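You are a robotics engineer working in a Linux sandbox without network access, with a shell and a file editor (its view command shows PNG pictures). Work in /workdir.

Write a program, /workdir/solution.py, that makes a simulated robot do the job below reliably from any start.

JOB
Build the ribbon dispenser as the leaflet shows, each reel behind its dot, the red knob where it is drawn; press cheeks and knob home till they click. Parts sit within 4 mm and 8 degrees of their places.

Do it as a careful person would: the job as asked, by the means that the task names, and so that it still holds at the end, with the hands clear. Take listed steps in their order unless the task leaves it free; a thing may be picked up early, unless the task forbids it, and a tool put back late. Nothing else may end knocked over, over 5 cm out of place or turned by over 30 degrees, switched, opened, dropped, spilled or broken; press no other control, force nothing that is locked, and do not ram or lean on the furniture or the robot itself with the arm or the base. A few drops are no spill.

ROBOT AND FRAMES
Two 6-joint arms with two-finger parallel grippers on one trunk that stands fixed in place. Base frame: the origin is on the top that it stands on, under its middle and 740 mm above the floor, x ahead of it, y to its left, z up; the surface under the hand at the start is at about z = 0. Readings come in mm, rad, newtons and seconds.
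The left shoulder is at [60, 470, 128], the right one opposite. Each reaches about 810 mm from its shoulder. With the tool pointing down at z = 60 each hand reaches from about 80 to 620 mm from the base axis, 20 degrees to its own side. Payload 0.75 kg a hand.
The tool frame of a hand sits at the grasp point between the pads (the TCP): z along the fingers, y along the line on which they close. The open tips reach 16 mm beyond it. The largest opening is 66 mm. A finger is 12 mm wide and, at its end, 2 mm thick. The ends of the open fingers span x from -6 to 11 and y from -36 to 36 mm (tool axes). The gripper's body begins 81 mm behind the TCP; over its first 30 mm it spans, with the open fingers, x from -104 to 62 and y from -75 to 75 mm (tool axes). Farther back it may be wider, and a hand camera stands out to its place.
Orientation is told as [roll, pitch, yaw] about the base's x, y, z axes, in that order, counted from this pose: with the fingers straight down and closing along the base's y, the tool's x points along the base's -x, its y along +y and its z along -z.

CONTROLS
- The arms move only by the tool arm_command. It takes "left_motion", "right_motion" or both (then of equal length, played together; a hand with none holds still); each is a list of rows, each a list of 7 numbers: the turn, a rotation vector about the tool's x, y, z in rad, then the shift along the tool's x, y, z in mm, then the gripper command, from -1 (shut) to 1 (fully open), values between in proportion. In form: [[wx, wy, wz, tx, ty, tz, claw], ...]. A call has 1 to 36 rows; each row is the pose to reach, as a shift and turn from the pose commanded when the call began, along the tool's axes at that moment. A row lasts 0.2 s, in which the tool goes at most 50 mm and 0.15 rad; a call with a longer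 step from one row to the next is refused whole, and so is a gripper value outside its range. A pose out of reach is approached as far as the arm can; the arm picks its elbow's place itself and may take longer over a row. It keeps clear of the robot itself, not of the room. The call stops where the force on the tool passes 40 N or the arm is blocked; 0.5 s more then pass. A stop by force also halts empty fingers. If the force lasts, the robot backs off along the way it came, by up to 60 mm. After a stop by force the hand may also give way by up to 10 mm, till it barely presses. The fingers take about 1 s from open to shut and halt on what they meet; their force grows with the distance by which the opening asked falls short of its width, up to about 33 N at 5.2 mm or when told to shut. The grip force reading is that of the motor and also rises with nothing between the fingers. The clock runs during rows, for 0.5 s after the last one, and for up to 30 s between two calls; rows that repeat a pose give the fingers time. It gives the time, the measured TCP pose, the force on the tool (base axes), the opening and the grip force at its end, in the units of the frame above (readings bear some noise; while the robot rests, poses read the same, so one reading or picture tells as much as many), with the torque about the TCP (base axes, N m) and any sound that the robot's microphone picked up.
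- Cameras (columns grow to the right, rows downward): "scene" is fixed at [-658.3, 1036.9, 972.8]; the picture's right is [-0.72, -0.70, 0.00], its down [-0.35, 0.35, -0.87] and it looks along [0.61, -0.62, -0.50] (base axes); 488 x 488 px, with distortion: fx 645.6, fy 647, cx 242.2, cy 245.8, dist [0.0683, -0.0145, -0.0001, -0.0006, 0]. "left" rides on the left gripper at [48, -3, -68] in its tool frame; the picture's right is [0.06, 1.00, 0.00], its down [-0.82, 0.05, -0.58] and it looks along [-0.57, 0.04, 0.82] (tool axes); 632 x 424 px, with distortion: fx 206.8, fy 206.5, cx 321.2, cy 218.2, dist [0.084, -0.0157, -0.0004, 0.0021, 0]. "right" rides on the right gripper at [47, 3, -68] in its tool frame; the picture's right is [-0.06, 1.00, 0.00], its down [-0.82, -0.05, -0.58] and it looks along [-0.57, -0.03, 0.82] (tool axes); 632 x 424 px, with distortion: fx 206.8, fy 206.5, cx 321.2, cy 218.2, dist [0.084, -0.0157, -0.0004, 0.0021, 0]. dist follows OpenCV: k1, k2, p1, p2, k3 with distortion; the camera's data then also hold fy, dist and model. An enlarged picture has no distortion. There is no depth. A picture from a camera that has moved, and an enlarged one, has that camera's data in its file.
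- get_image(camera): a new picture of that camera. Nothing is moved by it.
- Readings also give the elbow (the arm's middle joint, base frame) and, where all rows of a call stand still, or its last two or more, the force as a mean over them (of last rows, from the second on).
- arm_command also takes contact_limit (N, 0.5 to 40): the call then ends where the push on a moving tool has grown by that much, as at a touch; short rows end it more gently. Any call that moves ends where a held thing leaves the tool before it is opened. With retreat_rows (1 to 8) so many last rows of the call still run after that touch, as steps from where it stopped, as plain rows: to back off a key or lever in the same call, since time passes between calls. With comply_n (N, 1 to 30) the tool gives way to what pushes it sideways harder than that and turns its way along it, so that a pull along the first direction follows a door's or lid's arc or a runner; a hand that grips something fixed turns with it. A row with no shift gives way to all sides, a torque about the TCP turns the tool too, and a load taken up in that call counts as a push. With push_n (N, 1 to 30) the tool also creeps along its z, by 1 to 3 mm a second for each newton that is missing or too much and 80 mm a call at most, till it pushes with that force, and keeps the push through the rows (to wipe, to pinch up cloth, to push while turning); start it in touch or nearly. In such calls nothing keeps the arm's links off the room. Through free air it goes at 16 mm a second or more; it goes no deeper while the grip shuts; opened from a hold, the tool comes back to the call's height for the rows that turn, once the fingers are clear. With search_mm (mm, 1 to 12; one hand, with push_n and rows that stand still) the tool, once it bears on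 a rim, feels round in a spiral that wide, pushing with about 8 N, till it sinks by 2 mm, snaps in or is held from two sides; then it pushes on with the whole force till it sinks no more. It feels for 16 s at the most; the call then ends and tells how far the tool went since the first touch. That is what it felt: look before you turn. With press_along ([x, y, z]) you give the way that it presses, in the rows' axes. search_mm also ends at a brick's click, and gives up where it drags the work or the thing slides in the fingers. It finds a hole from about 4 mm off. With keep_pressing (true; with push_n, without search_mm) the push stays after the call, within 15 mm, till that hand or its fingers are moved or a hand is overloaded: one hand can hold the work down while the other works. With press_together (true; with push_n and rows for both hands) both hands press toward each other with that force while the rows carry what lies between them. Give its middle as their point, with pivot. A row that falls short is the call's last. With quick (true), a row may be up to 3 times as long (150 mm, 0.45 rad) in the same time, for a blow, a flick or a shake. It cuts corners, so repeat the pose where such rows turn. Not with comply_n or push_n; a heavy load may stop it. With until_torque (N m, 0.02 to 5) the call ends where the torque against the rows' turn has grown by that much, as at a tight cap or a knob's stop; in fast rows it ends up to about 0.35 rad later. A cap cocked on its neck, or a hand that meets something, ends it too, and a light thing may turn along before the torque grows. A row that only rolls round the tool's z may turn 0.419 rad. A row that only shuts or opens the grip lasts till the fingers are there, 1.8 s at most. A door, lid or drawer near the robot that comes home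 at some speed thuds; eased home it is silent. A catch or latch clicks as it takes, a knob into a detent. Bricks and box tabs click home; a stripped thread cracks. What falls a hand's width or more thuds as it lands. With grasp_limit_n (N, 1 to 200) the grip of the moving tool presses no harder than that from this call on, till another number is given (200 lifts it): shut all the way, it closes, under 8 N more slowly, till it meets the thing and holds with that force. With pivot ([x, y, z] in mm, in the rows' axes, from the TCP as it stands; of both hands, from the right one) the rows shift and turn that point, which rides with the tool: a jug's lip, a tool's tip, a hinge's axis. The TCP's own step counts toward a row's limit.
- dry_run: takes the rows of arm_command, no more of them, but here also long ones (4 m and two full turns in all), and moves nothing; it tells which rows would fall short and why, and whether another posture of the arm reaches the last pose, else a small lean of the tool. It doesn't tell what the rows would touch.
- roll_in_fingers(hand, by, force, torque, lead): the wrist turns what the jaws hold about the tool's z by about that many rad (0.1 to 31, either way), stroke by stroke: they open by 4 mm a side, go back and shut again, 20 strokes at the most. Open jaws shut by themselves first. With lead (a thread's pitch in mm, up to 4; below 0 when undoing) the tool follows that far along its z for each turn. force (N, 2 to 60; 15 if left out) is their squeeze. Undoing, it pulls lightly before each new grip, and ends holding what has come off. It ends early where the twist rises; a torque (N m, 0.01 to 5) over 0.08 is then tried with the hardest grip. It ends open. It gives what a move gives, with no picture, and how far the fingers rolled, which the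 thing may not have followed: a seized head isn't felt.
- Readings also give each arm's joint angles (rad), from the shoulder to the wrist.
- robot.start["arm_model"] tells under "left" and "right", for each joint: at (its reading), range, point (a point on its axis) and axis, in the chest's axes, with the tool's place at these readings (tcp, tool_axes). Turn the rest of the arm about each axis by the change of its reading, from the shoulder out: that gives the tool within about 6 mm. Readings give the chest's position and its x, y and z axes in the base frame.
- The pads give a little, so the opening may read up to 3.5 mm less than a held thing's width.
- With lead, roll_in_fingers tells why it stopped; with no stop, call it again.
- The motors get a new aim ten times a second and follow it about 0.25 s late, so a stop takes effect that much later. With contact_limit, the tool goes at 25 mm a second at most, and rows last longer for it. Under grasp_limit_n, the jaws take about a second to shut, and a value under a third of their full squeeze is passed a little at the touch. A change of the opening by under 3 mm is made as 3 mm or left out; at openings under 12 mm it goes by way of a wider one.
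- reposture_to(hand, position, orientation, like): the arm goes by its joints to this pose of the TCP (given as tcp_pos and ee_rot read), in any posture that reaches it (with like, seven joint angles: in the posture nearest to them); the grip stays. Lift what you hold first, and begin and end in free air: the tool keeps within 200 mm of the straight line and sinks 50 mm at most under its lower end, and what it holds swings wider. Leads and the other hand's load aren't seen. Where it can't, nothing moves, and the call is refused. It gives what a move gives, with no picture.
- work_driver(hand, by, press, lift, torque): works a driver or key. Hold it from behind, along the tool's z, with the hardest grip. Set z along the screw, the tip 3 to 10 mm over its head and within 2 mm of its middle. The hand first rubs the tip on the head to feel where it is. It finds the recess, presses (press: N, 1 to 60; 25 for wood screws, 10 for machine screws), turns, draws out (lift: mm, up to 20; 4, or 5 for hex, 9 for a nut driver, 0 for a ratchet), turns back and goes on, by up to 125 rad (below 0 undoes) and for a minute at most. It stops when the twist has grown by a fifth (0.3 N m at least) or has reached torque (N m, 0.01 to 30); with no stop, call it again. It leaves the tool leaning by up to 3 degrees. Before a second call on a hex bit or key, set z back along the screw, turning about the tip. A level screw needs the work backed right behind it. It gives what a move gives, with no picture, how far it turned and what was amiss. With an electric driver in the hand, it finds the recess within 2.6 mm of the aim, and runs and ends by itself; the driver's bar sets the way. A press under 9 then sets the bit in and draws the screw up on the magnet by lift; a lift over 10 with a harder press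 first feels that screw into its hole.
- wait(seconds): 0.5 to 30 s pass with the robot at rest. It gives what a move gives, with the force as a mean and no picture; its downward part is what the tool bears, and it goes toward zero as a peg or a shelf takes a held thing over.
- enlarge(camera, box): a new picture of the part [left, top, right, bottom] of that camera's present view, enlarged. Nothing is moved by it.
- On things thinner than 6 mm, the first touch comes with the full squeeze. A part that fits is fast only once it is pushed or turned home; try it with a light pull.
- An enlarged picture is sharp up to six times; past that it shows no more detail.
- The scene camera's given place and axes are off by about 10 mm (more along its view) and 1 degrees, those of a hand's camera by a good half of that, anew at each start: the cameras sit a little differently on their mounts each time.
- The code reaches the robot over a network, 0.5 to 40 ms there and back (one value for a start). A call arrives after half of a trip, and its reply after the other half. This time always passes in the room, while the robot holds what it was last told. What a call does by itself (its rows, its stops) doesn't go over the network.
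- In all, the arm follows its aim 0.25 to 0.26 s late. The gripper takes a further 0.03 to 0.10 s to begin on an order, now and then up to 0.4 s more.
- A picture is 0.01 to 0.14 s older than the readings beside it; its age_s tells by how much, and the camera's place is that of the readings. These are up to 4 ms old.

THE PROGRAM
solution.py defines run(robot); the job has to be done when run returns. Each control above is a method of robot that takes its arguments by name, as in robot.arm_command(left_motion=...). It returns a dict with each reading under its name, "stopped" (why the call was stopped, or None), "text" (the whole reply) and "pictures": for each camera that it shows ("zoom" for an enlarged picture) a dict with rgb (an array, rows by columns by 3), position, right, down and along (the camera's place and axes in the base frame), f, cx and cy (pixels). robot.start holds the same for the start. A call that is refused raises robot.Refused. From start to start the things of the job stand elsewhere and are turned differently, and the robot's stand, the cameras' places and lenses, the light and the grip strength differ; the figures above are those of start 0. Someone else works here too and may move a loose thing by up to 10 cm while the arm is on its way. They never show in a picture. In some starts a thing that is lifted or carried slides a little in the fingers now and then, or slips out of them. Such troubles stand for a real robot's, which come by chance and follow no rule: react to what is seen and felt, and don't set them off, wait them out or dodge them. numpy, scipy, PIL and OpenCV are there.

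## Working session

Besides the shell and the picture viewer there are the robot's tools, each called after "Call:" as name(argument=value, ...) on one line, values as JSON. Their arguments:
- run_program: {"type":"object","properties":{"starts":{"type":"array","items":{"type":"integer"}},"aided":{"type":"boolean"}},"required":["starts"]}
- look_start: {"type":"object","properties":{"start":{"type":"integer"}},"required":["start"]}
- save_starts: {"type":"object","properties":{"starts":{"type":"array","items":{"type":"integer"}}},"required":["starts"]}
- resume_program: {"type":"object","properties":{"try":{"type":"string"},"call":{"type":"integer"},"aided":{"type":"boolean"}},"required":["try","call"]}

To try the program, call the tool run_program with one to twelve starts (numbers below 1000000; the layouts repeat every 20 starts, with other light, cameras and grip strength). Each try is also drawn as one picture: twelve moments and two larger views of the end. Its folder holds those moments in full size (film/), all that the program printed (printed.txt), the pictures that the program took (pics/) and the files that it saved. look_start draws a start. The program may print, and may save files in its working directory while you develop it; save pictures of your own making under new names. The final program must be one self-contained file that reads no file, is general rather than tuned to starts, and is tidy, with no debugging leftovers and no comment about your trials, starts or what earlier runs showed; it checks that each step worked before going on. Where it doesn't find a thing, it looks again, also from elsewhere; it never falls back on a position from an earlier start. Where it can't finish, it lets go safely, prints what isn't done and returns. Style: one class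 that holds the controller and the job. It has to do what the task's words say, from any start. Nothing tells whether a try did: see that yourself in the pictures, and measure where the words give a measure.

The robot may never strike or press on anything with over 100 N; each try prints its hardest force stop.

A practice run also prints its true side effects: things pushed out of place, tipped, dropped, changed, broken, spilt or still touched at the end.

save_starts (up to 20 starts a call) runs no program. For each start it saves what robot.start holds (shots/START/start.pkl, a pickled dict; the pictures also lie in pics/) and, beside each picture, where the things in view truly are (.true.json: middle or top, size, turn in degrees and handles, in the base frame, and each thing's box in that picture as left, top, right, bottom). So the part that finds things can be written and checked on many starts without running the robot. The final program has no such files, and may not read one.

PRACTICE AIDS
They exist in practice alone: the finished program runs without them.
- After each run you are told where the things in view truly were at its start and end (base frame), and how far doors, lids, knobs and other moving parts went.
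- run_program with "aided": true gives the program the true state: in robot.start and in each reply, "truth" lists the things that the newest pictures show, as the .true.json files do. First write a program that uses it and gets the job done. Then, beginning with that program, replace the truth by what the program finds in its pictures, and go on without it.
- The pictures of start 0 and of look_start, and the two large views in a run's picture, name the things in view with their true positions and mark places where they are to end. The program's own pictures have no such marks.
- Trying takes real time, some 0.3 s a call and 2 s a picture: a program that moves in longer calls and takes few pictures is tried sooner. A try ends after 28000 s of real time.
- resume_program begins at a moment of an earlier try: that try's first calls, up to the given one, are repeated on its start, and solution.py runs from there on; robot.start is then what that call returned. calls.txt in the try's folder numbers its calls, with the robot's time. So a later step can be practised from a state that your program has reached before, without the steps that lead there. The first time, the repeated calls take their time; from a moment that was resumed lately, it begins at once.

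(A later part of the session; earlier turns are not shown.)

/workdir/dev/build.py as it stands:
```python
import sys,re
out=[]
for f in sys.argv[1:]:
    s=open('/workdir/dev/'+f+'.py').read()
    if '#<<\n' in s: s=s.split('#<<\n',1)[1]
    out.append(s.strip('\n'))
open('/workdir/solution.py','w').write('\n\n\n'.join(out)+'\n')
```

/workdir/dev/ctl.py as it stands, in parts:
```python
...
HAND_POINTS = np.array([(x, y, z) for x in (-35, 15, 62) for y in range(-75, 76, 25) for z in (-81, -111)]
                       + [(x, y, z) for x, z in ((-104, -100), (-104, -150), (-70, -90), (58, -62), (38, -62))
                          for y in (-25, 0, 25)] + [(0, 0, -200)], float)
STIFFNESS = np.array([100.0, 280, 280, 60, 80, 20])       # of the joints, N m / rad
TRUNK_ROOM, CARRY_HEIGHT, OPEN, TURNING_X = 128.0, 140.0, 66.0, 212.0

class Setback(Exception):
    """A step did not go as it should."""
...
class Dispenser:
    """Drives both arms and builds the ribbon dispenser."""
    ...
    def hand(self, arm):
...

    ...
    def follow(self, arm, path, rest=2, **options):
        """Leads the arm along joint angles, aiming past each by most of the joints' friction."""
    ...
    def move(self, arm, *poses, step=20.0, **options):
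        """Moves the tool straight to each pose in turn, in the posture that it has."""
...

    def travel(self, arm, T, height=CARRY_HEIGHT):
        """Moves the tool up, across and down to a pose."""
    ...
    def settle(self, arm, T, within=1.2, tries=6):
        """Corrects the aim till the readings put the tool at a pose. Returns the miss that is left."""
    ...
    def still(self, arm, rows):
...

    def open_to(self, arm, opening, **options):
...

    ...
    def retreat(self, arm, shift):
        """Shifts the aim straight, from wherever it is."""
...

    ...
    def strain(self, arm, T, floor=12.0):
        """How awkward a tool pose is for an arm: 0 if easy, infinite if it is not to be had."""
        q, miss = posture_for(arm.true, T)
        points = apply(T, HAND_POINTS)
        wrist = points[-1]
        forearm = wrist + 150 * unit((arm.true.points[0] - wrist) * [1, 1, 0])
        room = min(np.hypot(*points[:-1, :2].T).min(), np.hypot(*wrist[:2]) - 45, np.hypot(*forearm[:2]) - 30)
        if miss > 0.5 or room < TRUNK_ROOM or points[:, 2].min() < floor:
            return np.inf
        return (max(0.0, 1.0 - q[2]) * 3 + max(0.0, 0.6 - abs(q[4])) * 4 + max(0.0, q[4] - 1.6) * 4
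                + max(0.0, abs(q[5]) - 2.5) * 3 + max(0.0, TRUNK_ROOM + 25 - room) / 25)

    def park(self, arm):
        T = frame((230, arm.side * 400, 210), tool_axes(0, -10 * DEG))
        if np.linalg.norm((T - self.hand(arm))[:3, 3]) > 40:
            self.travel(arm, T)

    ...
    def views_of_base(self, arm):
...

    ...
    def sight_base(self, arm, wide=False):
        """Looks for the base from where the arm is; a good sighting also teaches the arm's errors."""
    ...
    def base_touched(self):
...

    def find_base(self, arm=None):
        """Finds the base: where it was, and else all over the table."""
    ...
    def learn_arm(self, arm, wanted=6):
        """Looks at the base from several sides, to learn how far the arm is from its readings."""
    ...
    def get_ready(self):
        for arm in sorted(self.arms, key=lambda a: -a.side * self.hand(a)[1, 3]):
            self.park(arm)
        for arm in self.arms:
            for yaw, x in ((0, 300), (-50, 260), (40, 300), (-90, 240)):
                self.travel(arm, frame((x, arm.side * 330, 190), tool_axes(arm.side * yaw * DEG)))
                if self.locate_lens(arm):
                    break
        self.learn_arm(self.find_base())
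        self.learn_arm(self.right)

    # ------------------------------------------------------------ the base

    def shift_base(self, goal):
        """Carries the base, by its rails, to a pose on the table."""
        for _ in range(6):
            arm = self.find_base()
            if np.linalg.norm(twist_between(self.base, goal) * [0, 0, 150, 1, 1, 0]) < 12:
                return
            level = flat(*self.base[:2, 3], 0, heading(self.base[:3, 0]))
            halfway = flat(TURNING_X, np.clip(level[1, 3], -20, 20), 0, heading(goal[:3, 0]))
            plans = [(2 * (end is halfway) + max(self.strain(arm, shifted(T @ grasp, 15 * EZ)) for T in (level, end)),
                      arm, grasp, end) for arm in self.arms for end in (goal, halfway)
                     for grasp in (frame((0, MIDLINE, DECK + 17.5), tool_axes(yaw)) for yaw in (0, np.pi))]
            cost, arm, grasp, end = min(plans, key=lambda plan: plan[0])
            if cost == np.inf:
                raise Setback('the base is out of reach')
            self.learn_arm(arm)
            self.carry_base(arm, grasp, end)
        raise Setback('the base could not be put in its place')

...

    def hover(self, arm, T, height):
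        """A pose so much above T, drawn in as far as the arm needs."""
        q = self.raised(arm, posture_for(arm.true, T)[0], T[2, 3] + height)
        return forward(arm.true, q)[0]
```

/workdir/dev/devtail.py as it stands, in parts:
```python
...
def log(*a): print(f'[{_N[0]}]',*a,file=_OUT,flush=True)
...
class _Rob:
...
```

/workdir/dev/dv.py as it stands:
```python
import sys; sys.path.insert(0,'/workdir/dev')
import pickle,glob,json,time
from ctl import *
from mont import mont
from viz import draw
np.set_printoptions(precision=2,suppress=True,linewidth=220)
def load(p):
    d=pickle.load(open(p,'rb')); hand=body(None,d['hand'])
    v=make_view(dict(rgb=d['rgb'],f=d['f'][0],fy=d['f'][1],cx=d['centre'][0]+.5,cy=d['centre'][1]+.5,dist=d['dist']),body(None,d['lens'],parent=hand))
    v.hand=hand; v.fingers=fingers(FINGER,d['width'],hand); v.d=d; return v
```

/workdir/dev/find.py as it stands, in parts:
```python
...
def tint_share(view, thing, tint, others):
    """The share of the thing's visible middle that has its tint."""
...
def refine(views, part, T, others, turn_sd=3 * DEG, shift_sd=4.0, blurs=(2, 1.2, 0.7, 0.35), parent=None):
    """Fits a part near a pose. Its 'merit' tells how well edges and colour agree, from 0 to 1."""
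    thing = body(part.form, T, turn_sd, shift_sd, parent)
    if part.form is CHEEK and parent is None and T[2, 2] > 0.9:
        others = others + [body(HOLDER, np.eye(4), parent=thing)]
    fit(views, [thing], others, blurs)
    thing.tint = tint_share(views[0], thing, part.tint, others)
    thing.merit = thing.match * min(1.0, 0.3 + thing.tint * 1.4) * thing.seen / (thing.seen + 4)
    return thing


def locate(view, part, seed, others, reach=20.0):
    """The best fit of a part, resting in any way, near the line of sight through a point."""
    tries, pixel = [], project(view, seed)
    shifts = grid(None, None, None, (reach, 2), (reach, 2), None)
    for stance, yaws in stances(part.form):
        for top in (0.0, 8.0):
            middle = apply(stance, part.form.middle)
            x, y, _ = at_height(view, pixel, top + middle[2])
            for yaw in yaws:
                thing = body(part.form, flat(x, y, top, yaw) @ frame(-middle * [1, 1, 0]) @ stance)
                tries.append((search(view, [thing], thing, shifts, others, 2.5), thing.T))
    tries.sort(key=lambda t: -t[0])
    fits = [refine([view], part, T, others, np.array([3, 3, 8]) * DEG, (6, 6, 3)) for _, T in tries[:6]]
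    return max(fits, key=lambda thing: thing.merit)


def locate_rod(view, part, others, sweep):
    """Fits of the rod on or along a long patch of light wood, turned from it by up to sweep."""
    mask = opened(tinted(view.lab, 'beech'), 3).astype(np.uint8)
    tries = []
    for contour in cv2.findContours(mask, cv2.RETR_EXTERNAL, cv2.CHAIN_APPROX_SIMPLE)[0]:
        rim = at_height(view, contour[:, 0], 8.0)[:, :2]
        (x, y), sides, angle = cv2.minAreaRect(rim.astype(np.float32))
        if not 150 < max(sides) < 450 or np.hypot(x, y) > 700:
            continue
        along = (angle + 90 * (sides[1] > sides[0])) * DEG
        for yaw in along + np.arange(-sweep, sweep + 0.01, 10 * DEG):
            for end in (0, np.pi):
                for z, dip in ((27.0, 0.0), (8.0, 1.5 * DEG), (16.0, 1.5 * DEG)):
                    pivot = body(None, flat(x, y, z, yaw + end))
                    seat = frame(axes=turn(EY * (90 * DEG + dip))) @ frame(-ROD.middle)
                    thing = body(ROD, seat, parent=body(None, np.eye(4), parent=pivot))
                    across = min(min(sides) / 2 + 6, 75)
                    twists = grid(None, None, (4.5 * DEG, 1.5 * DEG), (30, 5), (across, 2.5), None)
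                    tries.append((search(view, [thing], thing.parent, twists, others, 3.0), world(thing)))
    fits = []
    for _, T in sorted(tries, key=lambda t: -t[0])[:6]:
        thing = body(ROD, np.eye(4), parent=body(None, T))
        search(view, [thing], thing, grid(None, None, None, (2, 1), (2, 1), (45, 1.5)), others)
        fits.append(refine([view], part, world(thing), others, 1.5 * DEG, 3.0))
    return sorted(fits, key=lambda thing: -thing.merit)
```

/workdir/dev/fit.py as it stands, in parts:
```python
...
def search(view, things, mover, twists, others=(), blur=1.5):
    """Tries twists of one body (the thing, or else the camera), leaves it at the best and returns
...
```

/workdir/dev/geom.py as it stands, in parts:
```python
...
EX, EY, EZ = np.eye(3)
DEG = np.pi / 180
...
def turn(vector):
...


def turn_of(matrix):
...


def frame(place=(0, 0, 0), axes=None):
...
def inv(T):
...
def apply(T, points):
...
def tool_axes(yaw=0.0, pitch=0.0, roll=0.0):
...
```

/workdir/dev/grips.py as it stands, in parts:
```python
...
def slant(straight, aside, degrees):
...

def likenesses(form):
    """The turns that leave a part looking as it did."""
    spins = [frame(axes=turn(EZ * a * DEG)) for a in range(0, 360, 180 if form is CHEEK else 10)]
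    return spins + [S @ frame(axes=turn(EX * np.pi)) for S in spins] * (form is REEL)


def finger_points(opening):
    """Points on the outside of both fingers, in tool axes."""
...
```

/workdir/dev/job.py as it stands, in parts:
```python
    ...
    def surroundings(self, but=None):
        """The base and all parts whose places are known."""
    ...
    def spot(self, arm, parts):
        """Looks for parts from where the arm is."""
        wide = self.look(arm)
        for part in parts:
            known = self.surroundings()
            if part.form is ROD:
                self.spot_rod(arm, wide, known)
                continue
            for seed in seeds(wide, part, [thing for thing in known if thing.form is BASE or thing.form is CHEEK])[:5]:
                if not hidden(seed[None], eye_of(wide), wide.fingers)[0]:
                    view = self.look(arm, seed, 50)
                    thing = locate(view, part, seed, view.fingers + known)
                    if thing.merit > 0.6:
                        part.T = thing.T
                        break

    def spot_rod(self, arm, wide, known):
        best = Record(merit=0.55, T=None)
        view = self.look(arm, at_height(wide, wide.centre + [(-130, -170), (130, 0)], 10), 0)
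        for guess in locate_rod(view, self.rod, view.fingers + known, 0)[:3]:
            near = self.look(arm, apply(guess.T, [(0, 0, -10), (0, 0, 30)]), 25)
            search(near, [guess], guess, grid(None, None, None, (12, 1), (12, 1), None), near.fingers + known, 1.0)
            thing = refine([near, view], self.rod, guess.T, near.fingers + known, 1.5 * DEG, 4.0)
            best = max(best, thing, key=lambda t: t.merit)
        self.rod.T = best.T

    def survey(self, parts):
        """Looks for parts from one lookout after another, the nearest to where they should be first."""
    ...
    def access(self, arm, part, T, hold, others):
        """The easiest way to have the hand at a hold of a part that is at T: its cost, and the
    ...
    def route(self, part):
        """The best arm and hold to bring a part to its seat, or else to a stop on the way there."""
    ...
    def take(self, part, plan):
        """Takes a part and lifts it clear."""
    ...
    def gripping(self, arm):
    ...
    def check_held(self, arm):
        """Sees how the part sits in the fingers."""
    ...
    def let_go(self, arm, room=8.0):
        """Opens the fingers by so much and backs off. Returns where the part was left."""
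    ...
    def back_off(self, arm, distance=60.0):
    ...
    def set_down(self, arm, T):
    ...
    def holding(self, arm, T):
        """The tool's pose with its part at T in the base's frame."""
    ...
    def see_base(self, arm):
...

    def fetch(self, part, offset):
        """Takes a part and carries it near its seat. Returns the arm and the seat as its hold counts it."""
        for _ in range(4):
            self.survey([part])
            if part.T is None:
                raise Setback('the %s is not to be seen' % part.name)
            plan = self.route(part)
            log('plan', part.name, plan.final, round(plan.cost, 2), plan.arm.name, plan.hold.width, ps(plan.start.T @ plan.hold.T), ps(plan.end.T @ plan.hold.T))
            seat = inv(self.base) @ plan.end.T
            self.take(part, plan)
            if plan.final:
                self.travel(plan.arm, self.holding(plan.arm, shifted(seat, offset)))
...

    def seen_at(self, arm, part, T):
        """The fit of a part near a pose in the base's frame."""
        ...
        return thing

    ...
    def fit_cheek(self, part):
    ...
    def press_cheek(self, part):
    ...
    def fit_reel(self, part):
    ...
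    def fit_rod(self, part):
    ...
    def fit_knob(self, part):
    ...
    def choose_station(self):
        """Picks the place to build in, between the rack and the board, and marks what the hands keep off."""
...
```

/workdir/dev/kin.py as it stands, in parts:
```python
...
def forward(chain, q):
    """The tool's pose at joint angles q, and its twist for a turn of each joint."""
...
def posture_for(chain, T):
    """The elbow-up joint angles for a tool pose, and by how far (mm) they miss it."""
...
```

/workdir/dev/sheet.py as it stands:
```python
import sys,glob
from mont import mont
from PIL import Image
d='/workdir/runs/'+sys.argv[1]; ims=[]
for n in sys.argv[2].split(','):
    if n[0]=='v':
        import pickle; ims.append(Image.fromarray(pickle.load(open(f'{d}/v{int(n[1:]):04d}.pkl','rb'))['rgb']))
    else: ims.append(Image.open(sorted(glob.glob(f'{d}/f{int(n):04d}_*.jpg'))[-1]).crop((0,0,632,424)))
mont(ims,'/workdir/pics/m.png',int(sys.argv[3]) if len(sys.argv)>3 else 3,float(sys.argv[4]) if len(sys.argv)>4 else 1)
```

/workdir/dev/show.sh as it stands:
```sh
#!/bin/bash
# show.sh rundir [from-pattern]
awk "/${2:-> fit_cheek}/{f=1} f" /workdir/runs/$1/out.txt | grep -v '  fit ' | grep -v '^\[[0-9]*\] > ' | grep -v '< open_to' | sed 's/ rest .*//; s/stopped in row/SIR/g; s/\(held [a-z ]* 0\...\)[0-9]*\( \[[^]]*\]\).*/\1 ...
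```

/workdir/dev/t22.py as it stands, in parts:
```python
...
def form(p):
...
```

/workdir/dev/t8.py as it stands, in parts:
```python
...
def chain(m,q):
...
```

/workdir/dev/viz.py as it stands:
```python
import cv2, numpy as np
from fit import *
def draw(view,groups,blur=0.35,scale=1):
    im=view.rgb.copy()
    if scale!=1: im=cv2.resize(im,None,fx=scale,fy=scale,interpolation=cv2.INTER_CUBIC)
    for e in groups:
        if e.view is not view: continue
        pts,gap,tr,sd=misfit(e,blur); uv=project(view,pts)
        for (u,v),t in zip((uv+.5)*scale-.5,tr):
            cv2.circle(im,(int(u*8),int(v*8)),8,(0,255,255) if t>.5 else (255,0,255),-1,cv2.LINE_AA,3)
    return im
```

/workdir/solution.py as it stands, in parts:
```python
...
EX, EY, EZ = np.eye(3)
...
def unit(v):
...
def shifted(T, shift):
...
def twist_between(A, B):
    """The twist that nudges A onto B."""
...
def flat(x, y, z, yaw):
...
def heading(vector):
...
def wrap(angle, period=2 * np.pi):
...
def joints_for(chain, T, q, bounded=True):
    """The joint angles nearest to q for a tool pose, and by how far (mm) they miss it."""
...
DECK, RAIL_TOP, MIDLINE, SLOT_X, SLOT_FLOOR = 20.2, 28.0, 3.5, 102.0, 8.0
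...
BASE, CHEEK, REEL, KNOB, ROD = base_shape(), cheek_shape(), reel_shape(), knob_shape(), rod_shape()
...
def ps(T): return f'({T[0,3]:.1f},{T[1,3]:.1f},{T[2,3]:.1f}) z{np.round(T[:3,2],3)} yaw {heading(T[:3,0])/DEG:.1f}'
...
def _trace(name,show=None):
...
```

```bash
cd /workdir/dev; for s in 3 10; do ./show.sh 016_start$s 'station' 220 | tail -22; echo; done; ./show.sh 016_start13 'station' 200 | grep -v 'sight_base\|resight'
```

```text
 ~~~~~~~~~~~~~~~^^^^^^^^^^^^^^^^^
 File "solution.py", line 1649, in g
 try: r=f(self,*a,**k)
 ~^^^^^^^^^^^^^
 File "solution.py", line 1220, in carry_base
 self.settle(arm, above, 2)
 ~~~~~~~~~~~^^^^^^^^^^^^^^^
 File "solution.py", line 1649, in g
 try: r=f(self,*a,**k)
 ~^^^^^^^^^^^^^
 File "solution.py", line 970, in settle
 self.follow(arm, self.path(arm, arm.q, goal, 10.0))
 ~~~~~~~~~~~^^^^^^^^^^^^^^^^^^^^^^^^^^^^^^^^^^^^^^^^
 File "solution.py", line 914, in follow
 return self.play((arm, course + [course[-1]] *
 ~~~~~~~~~^^^^^^^^^^^^^^^^^^^^^^^^^^^^^^^^^^^^^^^^^^^^^^^^^^^^^^^^^^^^^^^^^^^^^^^^
 File "solution.py", line 1664, in _pl
 r=_play(self,*courses,**k)
 File "solution.py", line 898, in play
 raise Setback('a part has slipped from the fingers')
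<run_path>.Setback: a part has slipped from the fingers


[26] station (240.0,-87.1,0.0) z[0. 0. 1.] yaw -90.0
[28] < sight_base right True (230.5,-77.7,-0.2) z[-0. -0. 1.] yaw 101.8
[32] < sight_base right True (230.3,-77.8,-0.3) z[-0. -0. 1.] yaw 101.9
[38] < settle right 0.99 [ 0.23 0.18 -0.18 -0.43 0.39 0.72]
[40] < settle right 1.43 [ 0.06 -0.17 0.11 0.84 -0.28 1.1 ]
[44] < sight_base right True (162.8,-123.8,0.2) z[-0. -0. 1.] yaw 99.3
[44] !! shift_base the base is out of reach
[44] Traceback (most recent call last):
 File "solution.py", line 1678, in run
 j.shift_base(j.station)
 ~~~~~~~~~~~~^^^^^^^^^^^
 File "solution.py", line 1649, in g
 try: r=f(self,*a,**k)
 ~^^^^^^^^^^^^^
 File "solution.py", line 1191, in shift_base
 raise Setback('the base is out of reach')
<run_path>.Setback: the base is out of reach


[26] station (240.0,-27.4,0.0) z[0. 0. 1.] yaw -90.0
[32] < settle right 1.11 [-0.29 -0. 0.05 0.9 -0.37 -0.43]
[33] < settle right 1.13 [-0.08 -0.06 0.04 -1.07 -0.35 0.06]
[40] < settle right 1.42 [ 0.07 -0.07 -0.03 1.01 0.29 -0.96]
[65] pink cheek (460.2,120.7,2.4) z[0.01 0. 1. ] yaw 89.9
[65] purple cheek (459.7,44.1,2.5) z[ 0.03 -0.01 1. ] yaw 89.8
[65] pink reel (414.2,-213.6,36.8) z[-0. 1. 0.01] yaw 86.6
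[65] yellow reel (413.7,-101.7,37.4) z[-0. 1. 0.] yaw 92.6
[65] teal reel (414.0,-269.6,37.9) z[-0. 1. 0.] yaw 94.8
[65] purple reel (413.9,-157.7,37.2) z[-0. 1. 0.] yaw 91.3
[65] knob (456.7,223.7,7.5) z[-0.01 -0.01 1. ] yaw 0.0
[65] plan pink cheek True 0.0 left 50 (460.4,123.8,39.4) z[-0.01 -0. -1. ] yaw -90.1 (249.4,72.2,45.1) z[-0. 0. -1.] yaw 89.6
[70] < settle left 1.17 [-0.11 -0.18 0.01 1.12 0.09 -0.26]
[75] < settle left 2.47 [ 0.11 0.04 -0.03 -1.1 -0.31 -2.18]
[78] held pink cheek 0.83 0.83 [ 0.26 1.21 -0.19 1.95 -0.14 -0.53]
[82] held pink cheek 0.95 0.95 [ 0.28 0. 0.22 0.06 -0.07 -0.18]
[85] held pink cheek 0.94 0.94 [ 0.14 0.04 -0. 0.05 -0.07 -0.01]
[91] < settle left 1.37 [-0.04 -0.13 -0.03 -0.38 -1.24 -0.39]
[92] >> arm_command {'push_n': 10, 'press_along': [0.05076486763762103, -0.008157124129006313, 0.9986773200286861], 'search_mm': 3} None the left tool went since the first touch: [-0.3, -0.4, -0.7]
[94] held pink cheek 0.94 0.94 [ 0.14 1.69 -0.02 0.99 -0.06 -0.97]
[94] entered False [ 0.59 0.18 0.1 3.19 -0.5 12.17] [ 1.1 -0.1 9.3]
[99] held pink cheek 0.94 0.93 [-0.75 1.39 -0.33 0.72 0.32 -0.58]
[105] < settle left 1.16 [ 0.26 0.14 -0.22 -0.36 0.29 -1. ]
[106] >> arm_command {'push_n': 10, 'press_along': [0.09785024388930932, 0.009611869389659404, 0.9951547325605394], 'search_mm': 3} SIR 3 (left hand): it sank and bears again, or is held from two side
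[108] held pink cheek 0.94 0.94 [-0.17 1.05 0.38 0.6 0.08 -0.87]
[108] entered True [ 0.52 0.26 -0.35 0.72 0.32 1.64] [0.7 0. 4.4]
[112] seat pink cheek 0.92 [ 0.28 0.43 -0.34 0.89 0.04 0.8 ]
[116] seat pink cheek 0.88 [ 0.47 0.24 0.21 0.93 0.17 -0.2 ]
[119] < settle left 1.01 [ 0.19 -0.08 -0.01 -0.86 0.49 -0.01]
[121] thumb left 5 [ 0.37 -0.26 0.03 0.08 -0.14 2.06] [0.4 1.5 3.3]
[122] thumb left 10 [ 0.19 0.02 0.09 -0.72 -0.04 1.59] [-0.4 0.7 7.1]
[123] thumb left 15 [ 0.3 -0.21 0.08 -0.22 0.65 1.38] [-0.1 1.8 12.5]
[124] >> arm_command {} None heard: snap
[124] thumb left 20 [ 0.19 -0.1 -0.03 -0.33 -0.93 0.57] [-0.6 1.4 16.7]
[128] seat pink cheek 0.9 [ 0.47 0.05 0.28 0.78 0.04 -1.1 ]
[128] plan purple cheek True 0.41 left 50 (460.8,42.7,40.4) z[-0.03 -0.41 -0.91] yaw 90.6 (247.3,-129.5,45.8) z[-0. -0.42 -0.91] yaw 89.8
[133] < settle left 1.41 [ 0.07 0.05 -0.13 -0.91 0.49 -0.95]
[138] < settle left 2.01 [-0.22 -0.19 0.13 1.21 -1.27 -0.92]
[141] held purple cheek 0.96 0.96 [-0.08 0.26 -0.17 -0.16 -0. -0.52]
[144] held purple cheek 0.95 0.95 [-0.01 -0.01 -0.11 -0.03 -0.02 0.04]
[147] held purple cheek 0.95 0.95 [-0.02 -0.09 0.04 0.06 0.01 -0.08]
[153] < settle left 2.33 [-0.01 0.08 -0.03 -0.61 0.52 -2.19]
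[154] >> arm_command {'push_n': 10, 'press_along': [0.44327315898807246, 0.01712188286898546, 0.8962230457022157], 'search_mm': 3} SIR 3 (left hand): it sank and bears again, or is held from two sides
[156] held purple cheek 0.95 0.94 [ 0.33 1.16 0.03 0.1 -0.1 -0.86]
[156] entered True [ 0.49 -0.78 -0.11 1.48 0.16 2.23] [-1.7 3.4 4.8]
[160] seat purple cheek 0.95 [-0.05 0.07 -1.3 0.8 0.24 1.76]
[165] seat purple cheek 0.86 [ 0.08 -0.25 -0.16 0.03 0.2 -0.32]
[170] < settle right 0.65 [ 0.12 -0.18 0.03 0.58 0.11 0.11]
[172] thumb right 5 [ 0.05 -0.24 0.11 1.66 -0.78 2.13] [-0.9 -1.7 0.5]
[173] thumb right 10 [-0.07 -0.19 0.11 1.84 -0.68 1.74] [-0.6 -0.2 5. ]
[174] thumb right 15 [-0.02 -0.13 -0.01 1.45 -0.47 1.64] [0.7 0.2 9.3]
[175] thumb right 20 [-0.02 -0.13 0.11 1.64 -0.17 1.24] [ 0.2 0.7 14.2]
[176] >> arm_command {} None heard: snap
[176] thumb right 25 [-0.12 -0.31 0.11 1.54 -0.97 0.46] [ 0.7 1.3 17.5]
[180] seat purple cheek 0.88 [ 0.12 -0.1 -0.35 -0.38 0.12 -1.09]
[180] plan pink reel True 0.03 right 22 (417.2,-213.7,55.8) z[ 0. 0.01 -1. ] yaw -179.8 (248.7,36.6,67.1) z[ 0.17 -0. -0.98] yaw 179.8
[186] < settle right 1.65 [ 0.17 -0.37 0.11 1.04 1.2 0.05]
[187] !! take pink reel the pink reel is not where it was
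[187] !! fetch pink reel the pink reel is not where it was
[187] !! fit_reel pink reel the pink reel is not where it was
[187] Traceback (most recent call last):
 File "solution.py", line 1685, in run
 for c in j.reels: j.fit_reel(c)
 ~~~~~~~~~~^^^
 File "solution.py", line 1649, in g
 try: r=f(self,*a,**k)
 ~^^^^^^^^^^^^^
 File "solution.py", line 1524, in fit_reel
 arm, seat = self.fetch(part, 50 * EZ)
 ~~~~~~~~~~^^^^^^^^^^^^^^^
 File "solution.py", line 1649, in g
 try: r=f(self,*a,**k)
 ~^^^^^^^^^^^^^
 File "solution.py", line 1453, in fetch
 self.take(part, plan)
 ~~~~~~~~~^^^^^^^^^^^^
 File "solution.py", line 1649, in g
 try: r=f(self,*a,**k)
 ~^^^^^^^^^^^^^
 File "solution.py", line 1367, in take
 ~~~~~~~~~~~~^^^^^^^^^^^
 File "solution.py", line 1649, in g
 try: r=f(self,*a,**k)
 ~^^^^^^^^^^^^^
 raise Setback('the %s is not where it was' % part.name)
<run_path>.Setback: the pink reel is not where it was
```

```bash
cd /workdir/dev; awk '/station/{f=1} f' ../runs/016_start10/out.txt | head -20 | cut -c1-200;  grep -n '^\[18[0-7]\]' ../runs/016_start13/out.txt | cut -c1-200 | head -20; grep -n "left the" ../runs/016_start3/out.txt | cut -c1-300; python3 sheet.py 016_start13 182,187 2
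```

```text
[26] station (240.0,-87.1,0.0) z[0. 0. 1.] yaw -90.0
[26] > shift_base 
[26] > find_base 
[28]    fit 33 fit_base BASE 0.96/561
[28] < sight_base right True (230.5,-77.7,-0.2) z[-0. -0.  1.] yaw 101.8 rest 1 misfit 0.3 off [ 0.01  0.08 -0.03  1.29  2.02  0.08]
[28] > learn_arm right
[28] > carry_base right
[29] < open_to right (66.0,) -> 66.0 grip 0.1
[32]    fit 34 fit_base BASE 0.98/485
[32] < sight_base right True (230.3,-77.8,-0.3) z[-0. -0.  1.] yaw 101.9 rest 1 misfit 1.2 off [0.02 0.03 0.04 1.29 2.01 0.  ]
[38] < settle right 0.99 [ 0.23  0.18 -0.18 -0.43  0.39  0.72]
[40] < settle right 1.43 [ 0.06 -0.17  0.11  0.84 -0.28  1.1 ]
[41] < open_to right (0,) -> 0.0 grip 22.5
[42] < open_to right (66.0,) -> 65.5 grip 0.0
[43] > find_base 
[44]    fit 35 fit_base BASE 0.14/484
[44]    fit 36 fit_base BASE 0.98/383
[44] < sight_base right True (162.8,-123.8,0.2) z[-0. -0.  1.] yaw 99.3 rest 2 misfit 0.5 off [0.02 0.06 0.01 1.29 2.01 0.01]
[44]   !! shift_base  the base is out of reach
[44] Traceback (most recent call last):
228:[180]    fit 103 refine CHEEK 0.91/104
229:[180] seat purple cheek 0.88 [ 0.12 -0.1  -0.35 -0.38  0.12 -1.09]
230:[180] > fit_reel pink reel
231:[180] > fetch pink reel
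232:[180] > survey 
233:[180] > route pink reel
234:[180] plan pink reel True 0.03 right 22 (417.2,-213.7,55.8) z[ 0.    0.01 -1.  ] yaw -179.8 (248.7,36.6,67.1) z[ 0.17 -0.   -0.98] yaw 179.8
235:[180] > take pink reel 
236:[182]    fit 104 refine REEL 0.98/106
237:[182] < resight right pink reel (415.5,-216.4,37.5) z[-0.  1.  0.] yaw -100.2
238:[186] < settle right 1.65 [ 0.17 -0.37  0.11  1.04  1.2   0.05]
239:[187]    fit 105 refine REEL 0.98/106
240:[187]   !! resight right pink reel the pink reel is not where it was
241:[187]   !! take pink reel  the pink reel is not where it was
242:[187]   !! fetch pink reel the pink reel is not where it was
243:[187]   !! fit_reel pink reel the pink reel is not where it was
244:[187] Traceback (most recent call last):
59:[36]    >> arm_command {} stopped in row 6 (right hand): the held thing left the tool; the commanded pose is now the measured one stopped in row 6 (right hand): the held thing left the tool; the commanded pose is now the measured one
```

View /workdir/pics/m.png

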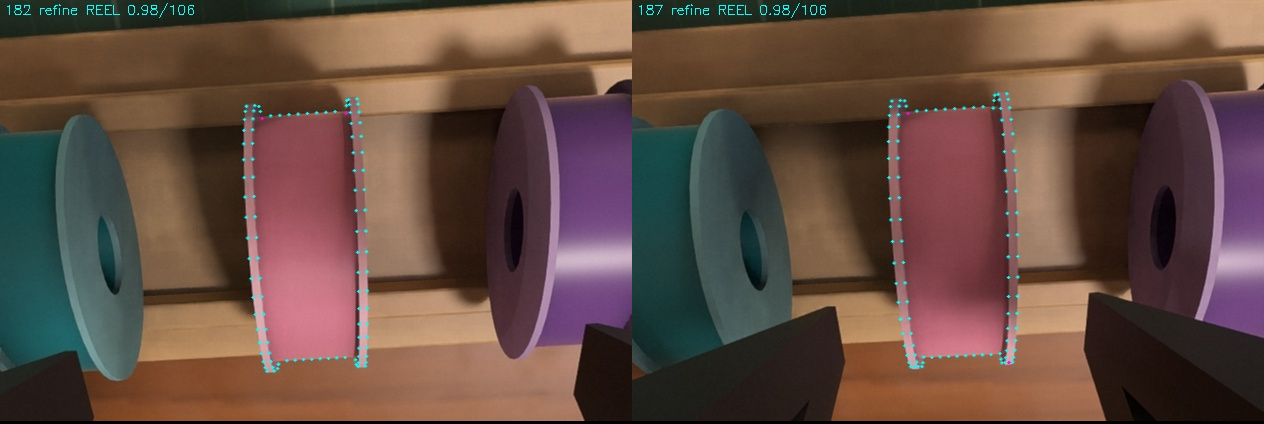

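```bash
cd /workdir/dev; cat > e8.py <<'E'
#<<
def run(robot):
    j=Dispenser(_Rob(robot)); import re; res=[]
    for a in j.arms: j.park(a)
    for arm in j.arms[::-1]:
      for az in (0,25,50):
        d=np.array([np.cos(az*DEG),arm.side*np.sin(az*DEG),0])
        for yaw in (-135,-90,-45,0,45,90,135,180):
          for tilt,tdir in ((0,0),(25,0),(25,90),(25,-90),(25,180)):
            if arm is j.left and (az or tilt): continue
            ax=turn(turn(EZ*tdir*DEG)@EY*-tilt*DEG)@tool_axes(yaw*DEG)
            T0=frame(d*300+37*EZ,ax)
            q,m=posture_for(arm.chain,T0)
            if m>1: continue
            qa=j.still(arm,1)[1][0]
            way=[forward(arm.chain,qa+(q-qa)*s)[0] for s in (.25,.5,.75)]
            rs=list(range(300,60,-8))
            Ts=way+[frame(d*r+37*EZ,ax) for r in rs]
            rows=[[*turn_of(inv(arm.aim)@T).tolist(),*(inv(arm.aim)@T)[:3,3].tolist(),1] for T in Ts]
            try: t=robot.dry_run(**{arm.name+'_motion':rows})['text']
            except robot.Refused as e: t='REF '+str(e)
            res.append((arm.name,az,yaw,tilt,tdir,Ts,t))
            log(arm.name,az,yaw,tilt,tdir,' '.join(t.split())[:260])
    _pk.dump(res,open('res.pkl','wb'))
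E
python3 build.py geom kin fit shapes find grips ctl job devtail e8
```

```text
(no output)
```

Call:
run_program(starts=[1])

```text
start 1: the program ran to its end; ended at 13 s after 114 calls; force stops 0; side effects: none; picture: runs/017_start1/film.png
truly, at the start (base frame, mm): dispenser base middle [228.0, -83.0, 14.0], turned 68.0 degrees; satin reel middle [421.0, -218.0, 36.0], turned 180.0 degrees; satin reel middle [421.0, -106.0, 36.0], turned 180.0 degrees; satin reel middle [421.0, -274.0, 36.0], turned 180.0 degrees; satin reel middle [421.0, -162.0, 36.0], turned 180.0 degrees; dispenser rod middle [379.0, 138.0, 27.0], turned -3.0 degrees; end cheek middle [457.0, 114.0, 39.0], turned -92.0 degrees; end cheek middle [454.0, 39.0, 39.0], turned -92.0 degrees; rod knob middle [466.0, 157.0, 19.0], turned 0.0 degrees; parts board middle [425.0, 135.0, 14.0], turned -92.0 degrees; reel rack middle [420.0, -190.0, 8.0], turned -90.0 degrees; dispenser leaflet middle [626.0, -26.0, 133.0], turned -92.0 degrees
truly, at the end (base frame, mm): dispenser base middle [228.0, -83.0, 14.0], turned 68.0 degrees; satin reel middle [421.0, -218.0, 36.0], turned 180.0 degrees; satin reel middle [421.0, -106.0, 36.0], turned 180.0 degrees; satin reel middle [421.0, -274.0, 36.0], turned 180.0 degrees; satin reel middle [421.0, -162.0, 36.0], turned 180.0 degrees; dispenser rod middle [379.0, 138.0, 27.0], turned -3.0 degrees; end cheek middle [457.0, 114.0, 39.0], turned -92.0 degrees; end cheek middle [454.0, 39.0, 39.0], turned -92.0 degrees; rod knob middle [466.0, 157.0, 19.0], turned 0.0 degrees; teal t-shirt middle [331.0, 523.0, 36.0], its own corners (two of the hem, then the upper outer ends) [[335.0, 444.0, 5.0], [327.0, 516.0,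 5.0], [429.0, 572.0, 5.0], [254.0, 468.0, 5.0]], the middle of its top edge [354.0, 607.0, 9.0], 20% lying open; washing tub middle [340.0, 520.0, 35.0], turned 0.0 degrees; checked napkin middle [309.0, -634.0, 20.0], its own corners [[237.0, -585.0, 1.0], [278.0, -693.0, 1.0], [277.0, -670.0, 38.0], [365.0, -513.0, 3.0]], 22% lying open; reel rack middle [420.0, -190.0, 8.0], turned -90.0 degrees; parts board middle [425.0, 135.0, 14.0], turned -92.0 degrees
```

```bash
cd /workdir/dev; head -4 ../runs/017_start1/out.txt | cut -c1-330; python3 - <<'E'
from dv import *
import re
R=pickle.load(open('/workdir/runs/017_start1/res.pkl','rb'))
print(R[2][-1][:900])
for name,az,yaw,tilt,tdir,Ts,t in R:
    m=re.search(r'rows? (\d+)',t)
    if m:
        i=int(m.group(1))-1; T=Ts[i]; p=apply(T,HAND_POINTS); r=np.hypot(*p[:,:2].T); k=np.argmin(r[:-1])
        why=re.search(r': the ([a-z \']*)',t)
        if az==0 or tilt==0: print(name[0],az,yaw,tilt,tdir,'r',round(np.hypot(*T[:2,3])),'room',round(r[k]),HAND_POINTS[k].astype(int),'z',round(p[k,2]),'wrist',round(r[-1]),why.group(1)[-12:] if why else t[:60])
    elif az==0 or tilt==0: print(name[0],az,yaw,tilt,tdir,t[:60])
E
```

```text
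[2] right 0 -135 0 0 right hand would fall short: row 4, 5, 6, 7, 8, 9, 10, 11, 12, 13, 14, 15, 16, 17, 18, 19, 20, 21, 22, 23, 24, 25, 26, 27, 28, 29, 30, 31, 32, 33 (row 4: joint 6 at its end (1 is at the shoulder); short by 11.0 mm and 0.401 rad; no clear posture reaches the la
[2] right 0 -135 25 0 right hand would fall short: row 4, 5, 6, 7, 8, 9, 10, 11, 12, 13, 14, 15, 16, 17, 18, 19, 20, 21, 22, 23, 24, 25, 26, 27, 28, 29, 30, 31, 32, 33 (row 4: joint 6 at its end (1 is at the shoulder); short by 19.0 mm and 0.698 rad; no clear posture reaches the la
[2] right 0 -135 25 180 right hand would fall short: row 4, 5, 6, 7, 8, 9, 10, 11, 12, 13, 14, 15, 16, 17, 18, 19, 20, 21, 22, 23, 24, 25, 26, 27, 28, 29, 30, 31, 32, 33 (row 4: joint 6 at its end (1 is at the shoulder); short by 8.0 mm and 0.279 rad; no clear posture reaches the las
[2] right 0 -90 0 0 right hand would fall short: row 21, 22, 23, 24, 25, 26, 27, 28, 29, 30, 31, 32, 33 (row 21: the arm would meet the robot's body; short by 7.0 mm and 0.0 rad; no clear posture reaches the last pose from here)
right hand would fall short: row 4, 5, 6, 7, 8, 9, 10, 11, 12, 13, 14, 15, 16, 17, 18, 19, 20, 21, 22, 23, 24, 25, 26, 27, 28, 29, 30, 31, 32, 33 (row 4: joint 6 at its end (1 is at the shoulder); short by 8.0 mm and 0.279 rad; no clear posture reaches the last pose from here; it does with the tool turned by [0.332, 0.367, -0.14] rad about the base axes)
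r 0 -135 0 0 r 300 room 216 [-104  -25 -100] z 137 wrist 300 right hand would fall short: row 4, 5, 6, 7, 8, 9, 10, 11, 1
r 0 -135 25 0 r 300 room 164 [-104  -25 -150] z 134 wrist 215 right hand would fall short: row 4, 5, 6, 7, 8, 9, 10, 11, 1
r 0 -135 25 180 r 300 room 265 [-35 -75 -81] z 143 wrist 385 right hand would fall short: row 4, 5, 6, 7, 8, 9, 10, 11, 1
r 0 -90 0 0 r 164 room 90 [ 15 -75 -81] z 118 wrist 164 robot's body
r 0 -90 25 90 r 140 room 66 [  62  -75 -111] z 164 wrist 164 robot's body
r 0 -90 25 180 r 84 room 52 [ 15 -75 -81] z 142 wrist 169 robot's body
r 0 -45 0 0 r 164 room 68 [ 62 -75 -81] z 118 wrist 164 robot's body
r 0 -45 25 0 r 252 room 118 [  62  -75 -111] z 97 wrist 167 robot's body
r 0 -45 25 90 r 148 room 67 [ 62 -75 -81] z 107 wrist 170 robot's body
r 0 -45 25 180 r 76 room 24 [ 62 -75 -81] z 151 wrist 161 robot's body
r 0 0 0 0 r 164 room 102 [ 62   0 -81] z 118 wrist 164 robot's body
r 0 0 25 0 r 252 room 149 [  62    0 -111] z 111 wrist 167 robot's body
r 0 0 25 90 r 148 room 86 [  62   50 -111] z 159 wrist 170 robot's body
r 0 0 25 180 r 76 room 50 [ 58   0 -62] z 118 wrist 161 robot's body
r 0 45 0 0 r 164 room 68 [ 62  75 -81] z 118 wrist 164 robot's body
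r 0 45 25 0 r 252 room 118 [  62   75 -111] z 97 wrist 167 robot's body
r 0 45 25 90 r 148 room 57 [ 62  75 -81] z 114 wrist 170 robot's body
r 0 45 25 180 r 76 room 24 [ 62  75 -81] z 151 wrist 161 robot's body
r 0 90 0 0 r 164 room 90 [ 15  75 -81] z 118 wrist 164 robot's body
r 0 90 25 0 r 252 room 138 [  15   75 -111] z 106 wrist 167 robot's body
r 0 90 25 90 r 140 room 65 [-35  75 -81] z 125 wrist 164 robot's body
r 0 90 25 180 r 84 room 52 [ 15  75 -81] z 142 wrist 169 robot's body
r 0 135 0 0 r 164 room 91 [-35  75 -81] z 118 wrist 164 robot's body
r 0 135 25 0 r 252 room 120 [-104   25 -150] z 134 wrist 167 robot's body
r 0 135 25 90 r 140 room 49 [-104   25 -100] z 151 wrist 164 robot's body
r 0 135 25 180 r 84 room 55 [-35  75 -81] z 143 wrist 169 robot's body
r 0 180 0 0 r 164 room 60 [-104    0 -100] z 137 wrist 164 robot's body
r 0 180 25 0 r 300 room 142 [-104    0 -150] z 129 wrist 215 right hand would fall short: row 4, 5, 6, 7, 8, 9, 10, 11, 1
r 0 180 25 90 r 140 room 41 [-104  -25 -100] z 138 wrist 164 robot's body
r 0 180 25 180 r 76 room 24 [-104    0 -100] z 172 wrist 161 robot's body
r 25 -135 0 0 r 300 room 218 [-35 -75 -81] z 118 wrist 300 right hand would fall short: row 4, 5, 6, 7, 8, 9, 10, 11, 1
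r 25 -90 0 0 r 164 room 74 [ 62 -75 -81] z 118 wrist 164 robot's body
r 25 -45 0 0 r 164 room 92 [ 62 -50 -81] z 118 wrist 164 robot's body
r 25 0 0 0 r 164 room 87 [ 62  75 -81] z 118 wrist 164 robot's body
r 25 45 0 0 r 164 room 79 [ 62  75 -81] z 118 wrist 164 robot's body
r 25 90 0 0 r 164 room 81 [-35  75 -81] z 118 wrist 164 robot's body
r 25 135 0 0 r 164 room 59 [-104   25 -100] z 137 wrist 164 robot's body
r 25 180 0 0 r 164 room 63 [-104  -25 -100] z 137 wrist 164 robot's body
r 50 -135 0 0 r 300 room 224 [ 15 -75 -81] z 118 wrist 300 right hand would fall short: row 4, 5, 6, 7, 8, 9, 10, 11, 1
r 50 -90 0 0 r 196 room 102 [ 62 -75 -81] z 118 wrist 196 robot's body
r 50 -45 0 0 r 196 room 133 [ 62  25 -81] z 118 wrist 196 robot's body
r 50 0 0 0 r 196 room 99 [ 62  75 -81] z 118 wrist 196 robot's body
r 50 45 0 0 r 196 room 122 [-35  75 -81] z 118 wrist 196 robot's body
r 50 90 0 0 r 196 room 111 [-104   25 -100] z 137 wrist 196 robot's body
r 50 135 0 0 r 204 room 99 [-104  -25 -100] z 137 wrist 204 robot's body
r 50 180 0 0 r 196 room 118 [-35 -75 -81] z 118 wrist 196 robot's body
l 0 -135 0 0 r 164 room 91 [-35 -75 -81] z 118 wrist 164 robot's body
l 0 -90 0 0 r 164 room 90 [ 15 -75 -81] z 118 wrist 164 robot's body
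l 0 -45 0 0 r 164 room 68 [ 62 -75 -81] z 118 wrist 164 robot's body
l 0 0 0 0 r 164 room 102 [ 62   0 -81] z 118 wrist 164 robot's body
l 0 45 0 0 r 164 room 68 [ 62  75 -81] z 118 wrist 164 robot's body
l 0 90 0 0 r 164 room 90 [ 15  75 -81] z 118 wrist 164 robot's body
l 0 135 0 0 r 300 room 216 [-104   25 -100] z 137 wrist 300 left hand would fall short: row 4, 5, 6, 7, 8, 9, 10, 11, 12
l 0 180 0 0 r 164 room 60 [-104    0 -100] z 137 wrist 164 robot's body
```

```bash
cd /workdir/dev; python3 - <<'E'
s=open('ctl.py').read()
s=s.replace("TRUNK_ROOM, CARRY_HEIGHT, OPEN, TURNING_X = 128.0, 140.0, 66.0, 212.0","CARRY_HEIGHT, OPEN, TURNING_X = 140.0, 66.0, 212.0")
s=s.replace("for y in (-25, 0, 25)] + [(0, 0, -200)], float)","for y in (-25, 0, 25)], float)")
old=s[s.index("        points = apply(T, HAND_POINTS)\n"):s.index("    def park(")]
s=s.replace(old,'''        points, wrist = apply(T, HAND_POINTS), apply(forward(arm.chain, q)[0], -200 * EZ)
        forearm = wrist + 150 * unit((arm.chain.points[0] - wrist) * [1, 1, 0])
        room = min(np.hypot(*points[:, :2].T).min() - 85, np.hypot(*wrist[:2]) - 178, np.hypot(*forearm[:2]) - 150,
                   np.hypot(wrist[0], wrist[2] - 128) - 178)
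        if miss > 0.5 or room < 0 or points[:, 2].min() < floor:
            return np.inf
        return (max(0.0, 1.0 - q[2]) * 3 + max(0.0, 0.6 - abs(q[4])) * 4 + max(0.0, q[4] - 1.6) * 4
                + max(0.0, abs(q[5]) - 2.5) * 3 + max(0.0, 25 - room) / 15)

''')
old=s[s.index("    def shift_base("):s.index("    def hover(")]
s=s.replace(old,'''    def off_station(self):
        return np.linalg.norm(twist_between(self.base, self.station) * [0, 0, 150, 1, 1, 0])

    def shift_base(self):
        """Carries the base to the station."""
        for _ in range(6):
            self.find_base()
            if self.off_station() < 15:
                return
            yaw, y = heading(self.base[:3, 0]), np.clip(self.base[1, 3], -40, 0)
            level, plans = flat(*self.base[:2, 3], 0, yaw), []
            ends = [self.station, flat(TURNING_X, y, 0, heading(self.station[:3, 0])), flat(TURNING_X + 10, y, 0, yaw)]
            for arm in self.arms:
                for hold in base_grips(self.reels[0].placed):
                    first = self.strain(arm, level @ hold.T)
                    plans += [(hold.cost + 3 * i + max(first, self.strain(arm, shifted(end @ hold.T, 15 * EZ))), arm, hold, end)
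                              for i, end in enumerate(ends) if first < np.inf and np.abs(end - level).max() > 0.2]
            cost, arm, hold, end = min(plans + [(np.inf,) * 4], key=lambda plan: plan[0])
            if cost == np.inf:
                raise Setback('the base is out of reach')
            self.learn_arm(arm)
            self.carry_base(arm, hold, end)
        raise Setback('the base could not be put in its place')

    def carry_base(self, arm, hold, end):
        arm.opening, before = OPEN, self.base
        self.travel(arm, self.hover(arm, self.base @ hold.T, 70))
        for height in (45, 14):
            if not self.sight_base(arm) or np.linalg.norm((self.base - before)[:3, 3]) > 15:
                return
            arm.opening = min(hold.width + 18, OPEN)
            self.move(arm, self.hover(arm, self.base @ hold.T, height))
        grip = self.base @ hold.T
        self.settle(arm, shifted(grip, 14 * EZ))
        if not self.sight_base(arm) or np.linalg.norm((self.base - before)[:3, 3]) > 15:
            return
        self.move(arm, grip, step=8)
        self.settle(arm, grip, 1.5, 2)
        self.base_touched()
        self.open_to(arm, 0)
        if -6 < arm.width - hold.width < 3.5:
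            lifted, above = shifted(grip, 14 * EZ), shifted(end @ hold.T, 14 * EZ)
            first, last = joints_for(arm.true, lifted, arm.q)[0], posture_for(arm.true, above)[0]
            stops = [first, last]
            if abs(wrap(heading(end[:3, 0]) - heading(self.base[:3, 0]))) > 12 * DEG:
                stops[1:1] = [joints_for(arm.true, shifted(T, (TURNING_X - middle[0, 3]) * EX), q)[0]
                              for T, middle, q in ((lifted, self.base, first), (above, end, last))]
            path = [arm.q]
            for q in stops:
                path += self.path(arm, path[-1], q, 20)
            self.follow(arm, path[1:])
            self.settle(arm, above, 2)
            self.move(arm, end @ hold.T, step=5)
            self.base = self.hand(arm) @ inv(hold.T)
        self.open_to(arm, min(hold.width + 18, OPEN))
        self.move(arm, self.hover(arm, self.hand(arm), 70))
        self.open_to(arm, OPEN)

''')
s=s.replace('''        self.learn_arm(self.find_base())
        self.learn_arm(self.right)
''','''        self.learn_arm(self.find_base())
        self.learn_arm(self.right)
''')
open('ctl.py','w').write(s)

s=open('grips.py').read()
s=s.replace('''def likenesses(form):''','''def base_grips(loaded):
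    """Holds of the base: across its rails, or, while its pockets are empty, across a pair of their walls."""
    spots = [(x, EY, EX, 53.8) for x in (0, -42, 42)] + [(x, EX, EY, 17.4) for x in (0, -42, 42) if not loaded]
    return [grip(np.array([x, MIDLINE, DECK + 1.5 + abs(p) / 12]), side * closing, slant(-EZ, aside, p), width,
                 abs(x) / 12 + abs(p) / 12 + (width < 50), 0)
            for x, closing, aside, width in spots for side in (-1, 1) for p in ((0,) if loaded else (0, -22, 22))]


def likenesses(form):''')
open('grips.py','w').write(s)

s=open('find.py').read()
s=s.replace('''Its 'merit' tells how well edges and colour agree, from 0 to 1."""''','''Its 'merit' tells how well the edges agree, from 0 to 1; its 'likeness'
    counts the colour too."""''')
s=s.replace('''    thing.tint = tint_share(views[0], thing, part.tint, others)
    thing.merit = thing.match * min(1.0, 0.3 + thing.tint * 1.4) * thing.seen / (thing.seen + 4)
''','''    thing.merit = thing.match * thing.seen / (thing.seen + 4)
    thing.likeness = thing.merit * min(1.0, 0.3 + 1.4 * tint_share(views[0], thing, part.tint, others))
''')
s=s.replace("return max(fits, key=lambda thing: thing.merit)","return max(fits, key=lambda thing: thing.likeness)").replace("return sorted(fits, key=lambda thing: -thing.merit)","return sorted(fits, key=lambda thing: -thing.likeness)")
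open('find.py','w').write(s)

s=open('job.py').read()
s=s.replace('''                    if thing.merit > 0.6:
                        part.T = thing.T''','''                    if thing.likeness > 0.6:
                        part.T = thing.T''')
s=s.replace("best = Record(merit=0.55, T=None)","best = Record(likeness=0.55, T=None)").replace("best = max(best, thing, key=lambda t: t.merit)","best = max(best, thing, key=lambda t: t.likeness)")
old=s[s.index("    def fetch("):s.index("    def seen_at(")]
s=s.replace(old,'''    def put_aside(self, arm):
        """Puts down what the hand holds."""
        part, hold = arm.held.part, arm.held.hold
        others = self.surroundings(part)
        end = min([self.access(arm, part, shifted(T, 3 * EZ), hold, others) for T in self.stops(part, others)]
                  + [Record(cost=np.inf)], key=lambda way: way.cost)
        if end.cost < np.inf:
            self.set_down(arm, end.T)
        else:
            self.travel(arm, frame((240, self.station[1, 3] + 190 * arm.side, 90), self.hand(arm)[:3, :3]))
            T = self.hand(arm) @ arm.held.T
            points = np.vstack([apply(T, part.form.edges[:, :3]), apply(self.hand(arm), finger_points(OPEN))])
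            self.move(arm, shifted(self.hand(arm), (3 - points[:, 2].min()) * EZ), step=8)
            part.near = self.let_go(arm, 20)[:3, 3]

    def fetch(self, part, offset):
        """Takes a part and carries it near its seat. Returns the arm and the seat as its hold counts it."""
        for _ in range(4):
            arm = next((arm for arm in self.arms if arm.held and arm.held.part is part), None)
            if arm:
                end = self.access(arm, part, self.base @ part.seat, arm.held.hold, self.surroundings(part))
                if end.cost < np.inf:
                    seat, before = inv(self.base) @ end.T, self.base
                    self.travel(arm, self.holding(arm, shifted(seat, offset)))
                    self.see_base(arm)
                    if np.linalg.norm(twist_between(before, self.base) * [0, 0, 150, 1, 1, 0]) > 20:
                        raise Setback('the base has been moved')
                    self.check_held(arm)
                    return arm, seat
                self.put_aside(arm)
            self.survey([part])
            if part.T is None:
                raise Setback('the %s is not to be seen' % part.name)
            plan = self.route(part)
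            log('plan', part.name, plan.final, round(plan.cost, 2), plan.arm.name, plan.hold.width, ps(plan.start.T @ plan.hold.T), ps(plan.end.T @ plan.hold.T))
            self.take(part, plan)
            if not plan.final:
                self.set_down(plan.arm, plan.end.T)
        raise Setback('the %s cannot be brought to its place' % part.name)

''')
s=s.replace('''        arm, seat = self.fetch(part, 50 * EZ)
        for spiral in''','''        loose = [cheek for cheek in self.cheeks if not cheek.placed]
        if not any(arm.held for arm in self.arms):
            self.survey(loose)
            for cheek, T in zip(loose, sorted([c.T for c in loose], key=lambda T: np.inf if T is None else -T[1, 3])):
                cheek.T = T
        arm, seat = self.fetch(part, 50 * EZ)
        for spiral in''')
s+='''
    def recover(self):
        """Gets both hands clear after a setback, and finds the base again."""
        for arm in self.arms:
            if arm.held and not self.gripping(arm):
                arm.held.part.near, arm.held = self.hand(arm)[:3, 3], None
            if self.hand(arm)[2, 3] < 100:
                if arm.held:
                    self.retreat(arm, 50 * EZ)
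                else:
                    self.open_to(arm, min(arm.width + 12, OPEN))
                    self.back_off(arm)
            if not arm.held:
                self.open_to(arm, OPEN)
        if self.base is not None:
            self.base_touched()
            self.find_base()

    def next_step(self):
        """Does the next thing that the job needs."""
        if self.station is None:
            self.get_ready()
            self.choose_station()
        if self.off_station() > (40 if self.cheeks[0].placed else 20):
            for arm in self.arms:
                if arm.held:
                    self.put_aside(arm)
            self.shift_base()
        for arm in self.arms:
            if self.views_of_base(arm) < 6:
                self.learn_arm(arm)
        part = next(part for part in self.parts if not part.done)
        if part.form is CHEEK:
            self.press_cheek(part) if part.placed else self.fit_cheek(part)
        elif part.form is REEL:
            self.fit_reel(part)
        else:
            self.fit_rod(part) if part.form is ROD else self.fit_knob(part)

    def build(self):
        setbacks, shaken = 0, False
        for _ in range(40):
            try:
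                if shaken:
                    self.recover()
                shaken = False
                if all(part.done for part in self.parts) or setbacks > 8:
                    break
                self.next_step()
            except Setback as setback:
                print('Setback: %s.' % setback)
                log('SETBACK', setback)
                setbacks, shaken = setbacks + 1, True
        for arm in self.arms:
            self.park(arm)
        print('Not done:', [part.name for part in self.parts if not part.done])
'''
open('job.py','w').write(s)
E
cat > e5.py <<'E'
#<<
for _n in('take','fetch','survey','spot','fit_cheek','fit_reel','fit_rod','fit_knob','let_go','bring','set_down','route','recover','put_aside'): _trace(_n)
_trace('resight',lambda s,r,arm,p:ps(p.T))
def run(robot):
    j=Dispenser(_Rob(robot))
    try: j.build()
    except Exception: log(_tb.format_exc()); print('FAILED')
E
python3 build.py geom kin fit shapes find grips ctl job devtail e5; python3 -m py_compile ../solution.py && echo ok
```

```text
ok
```

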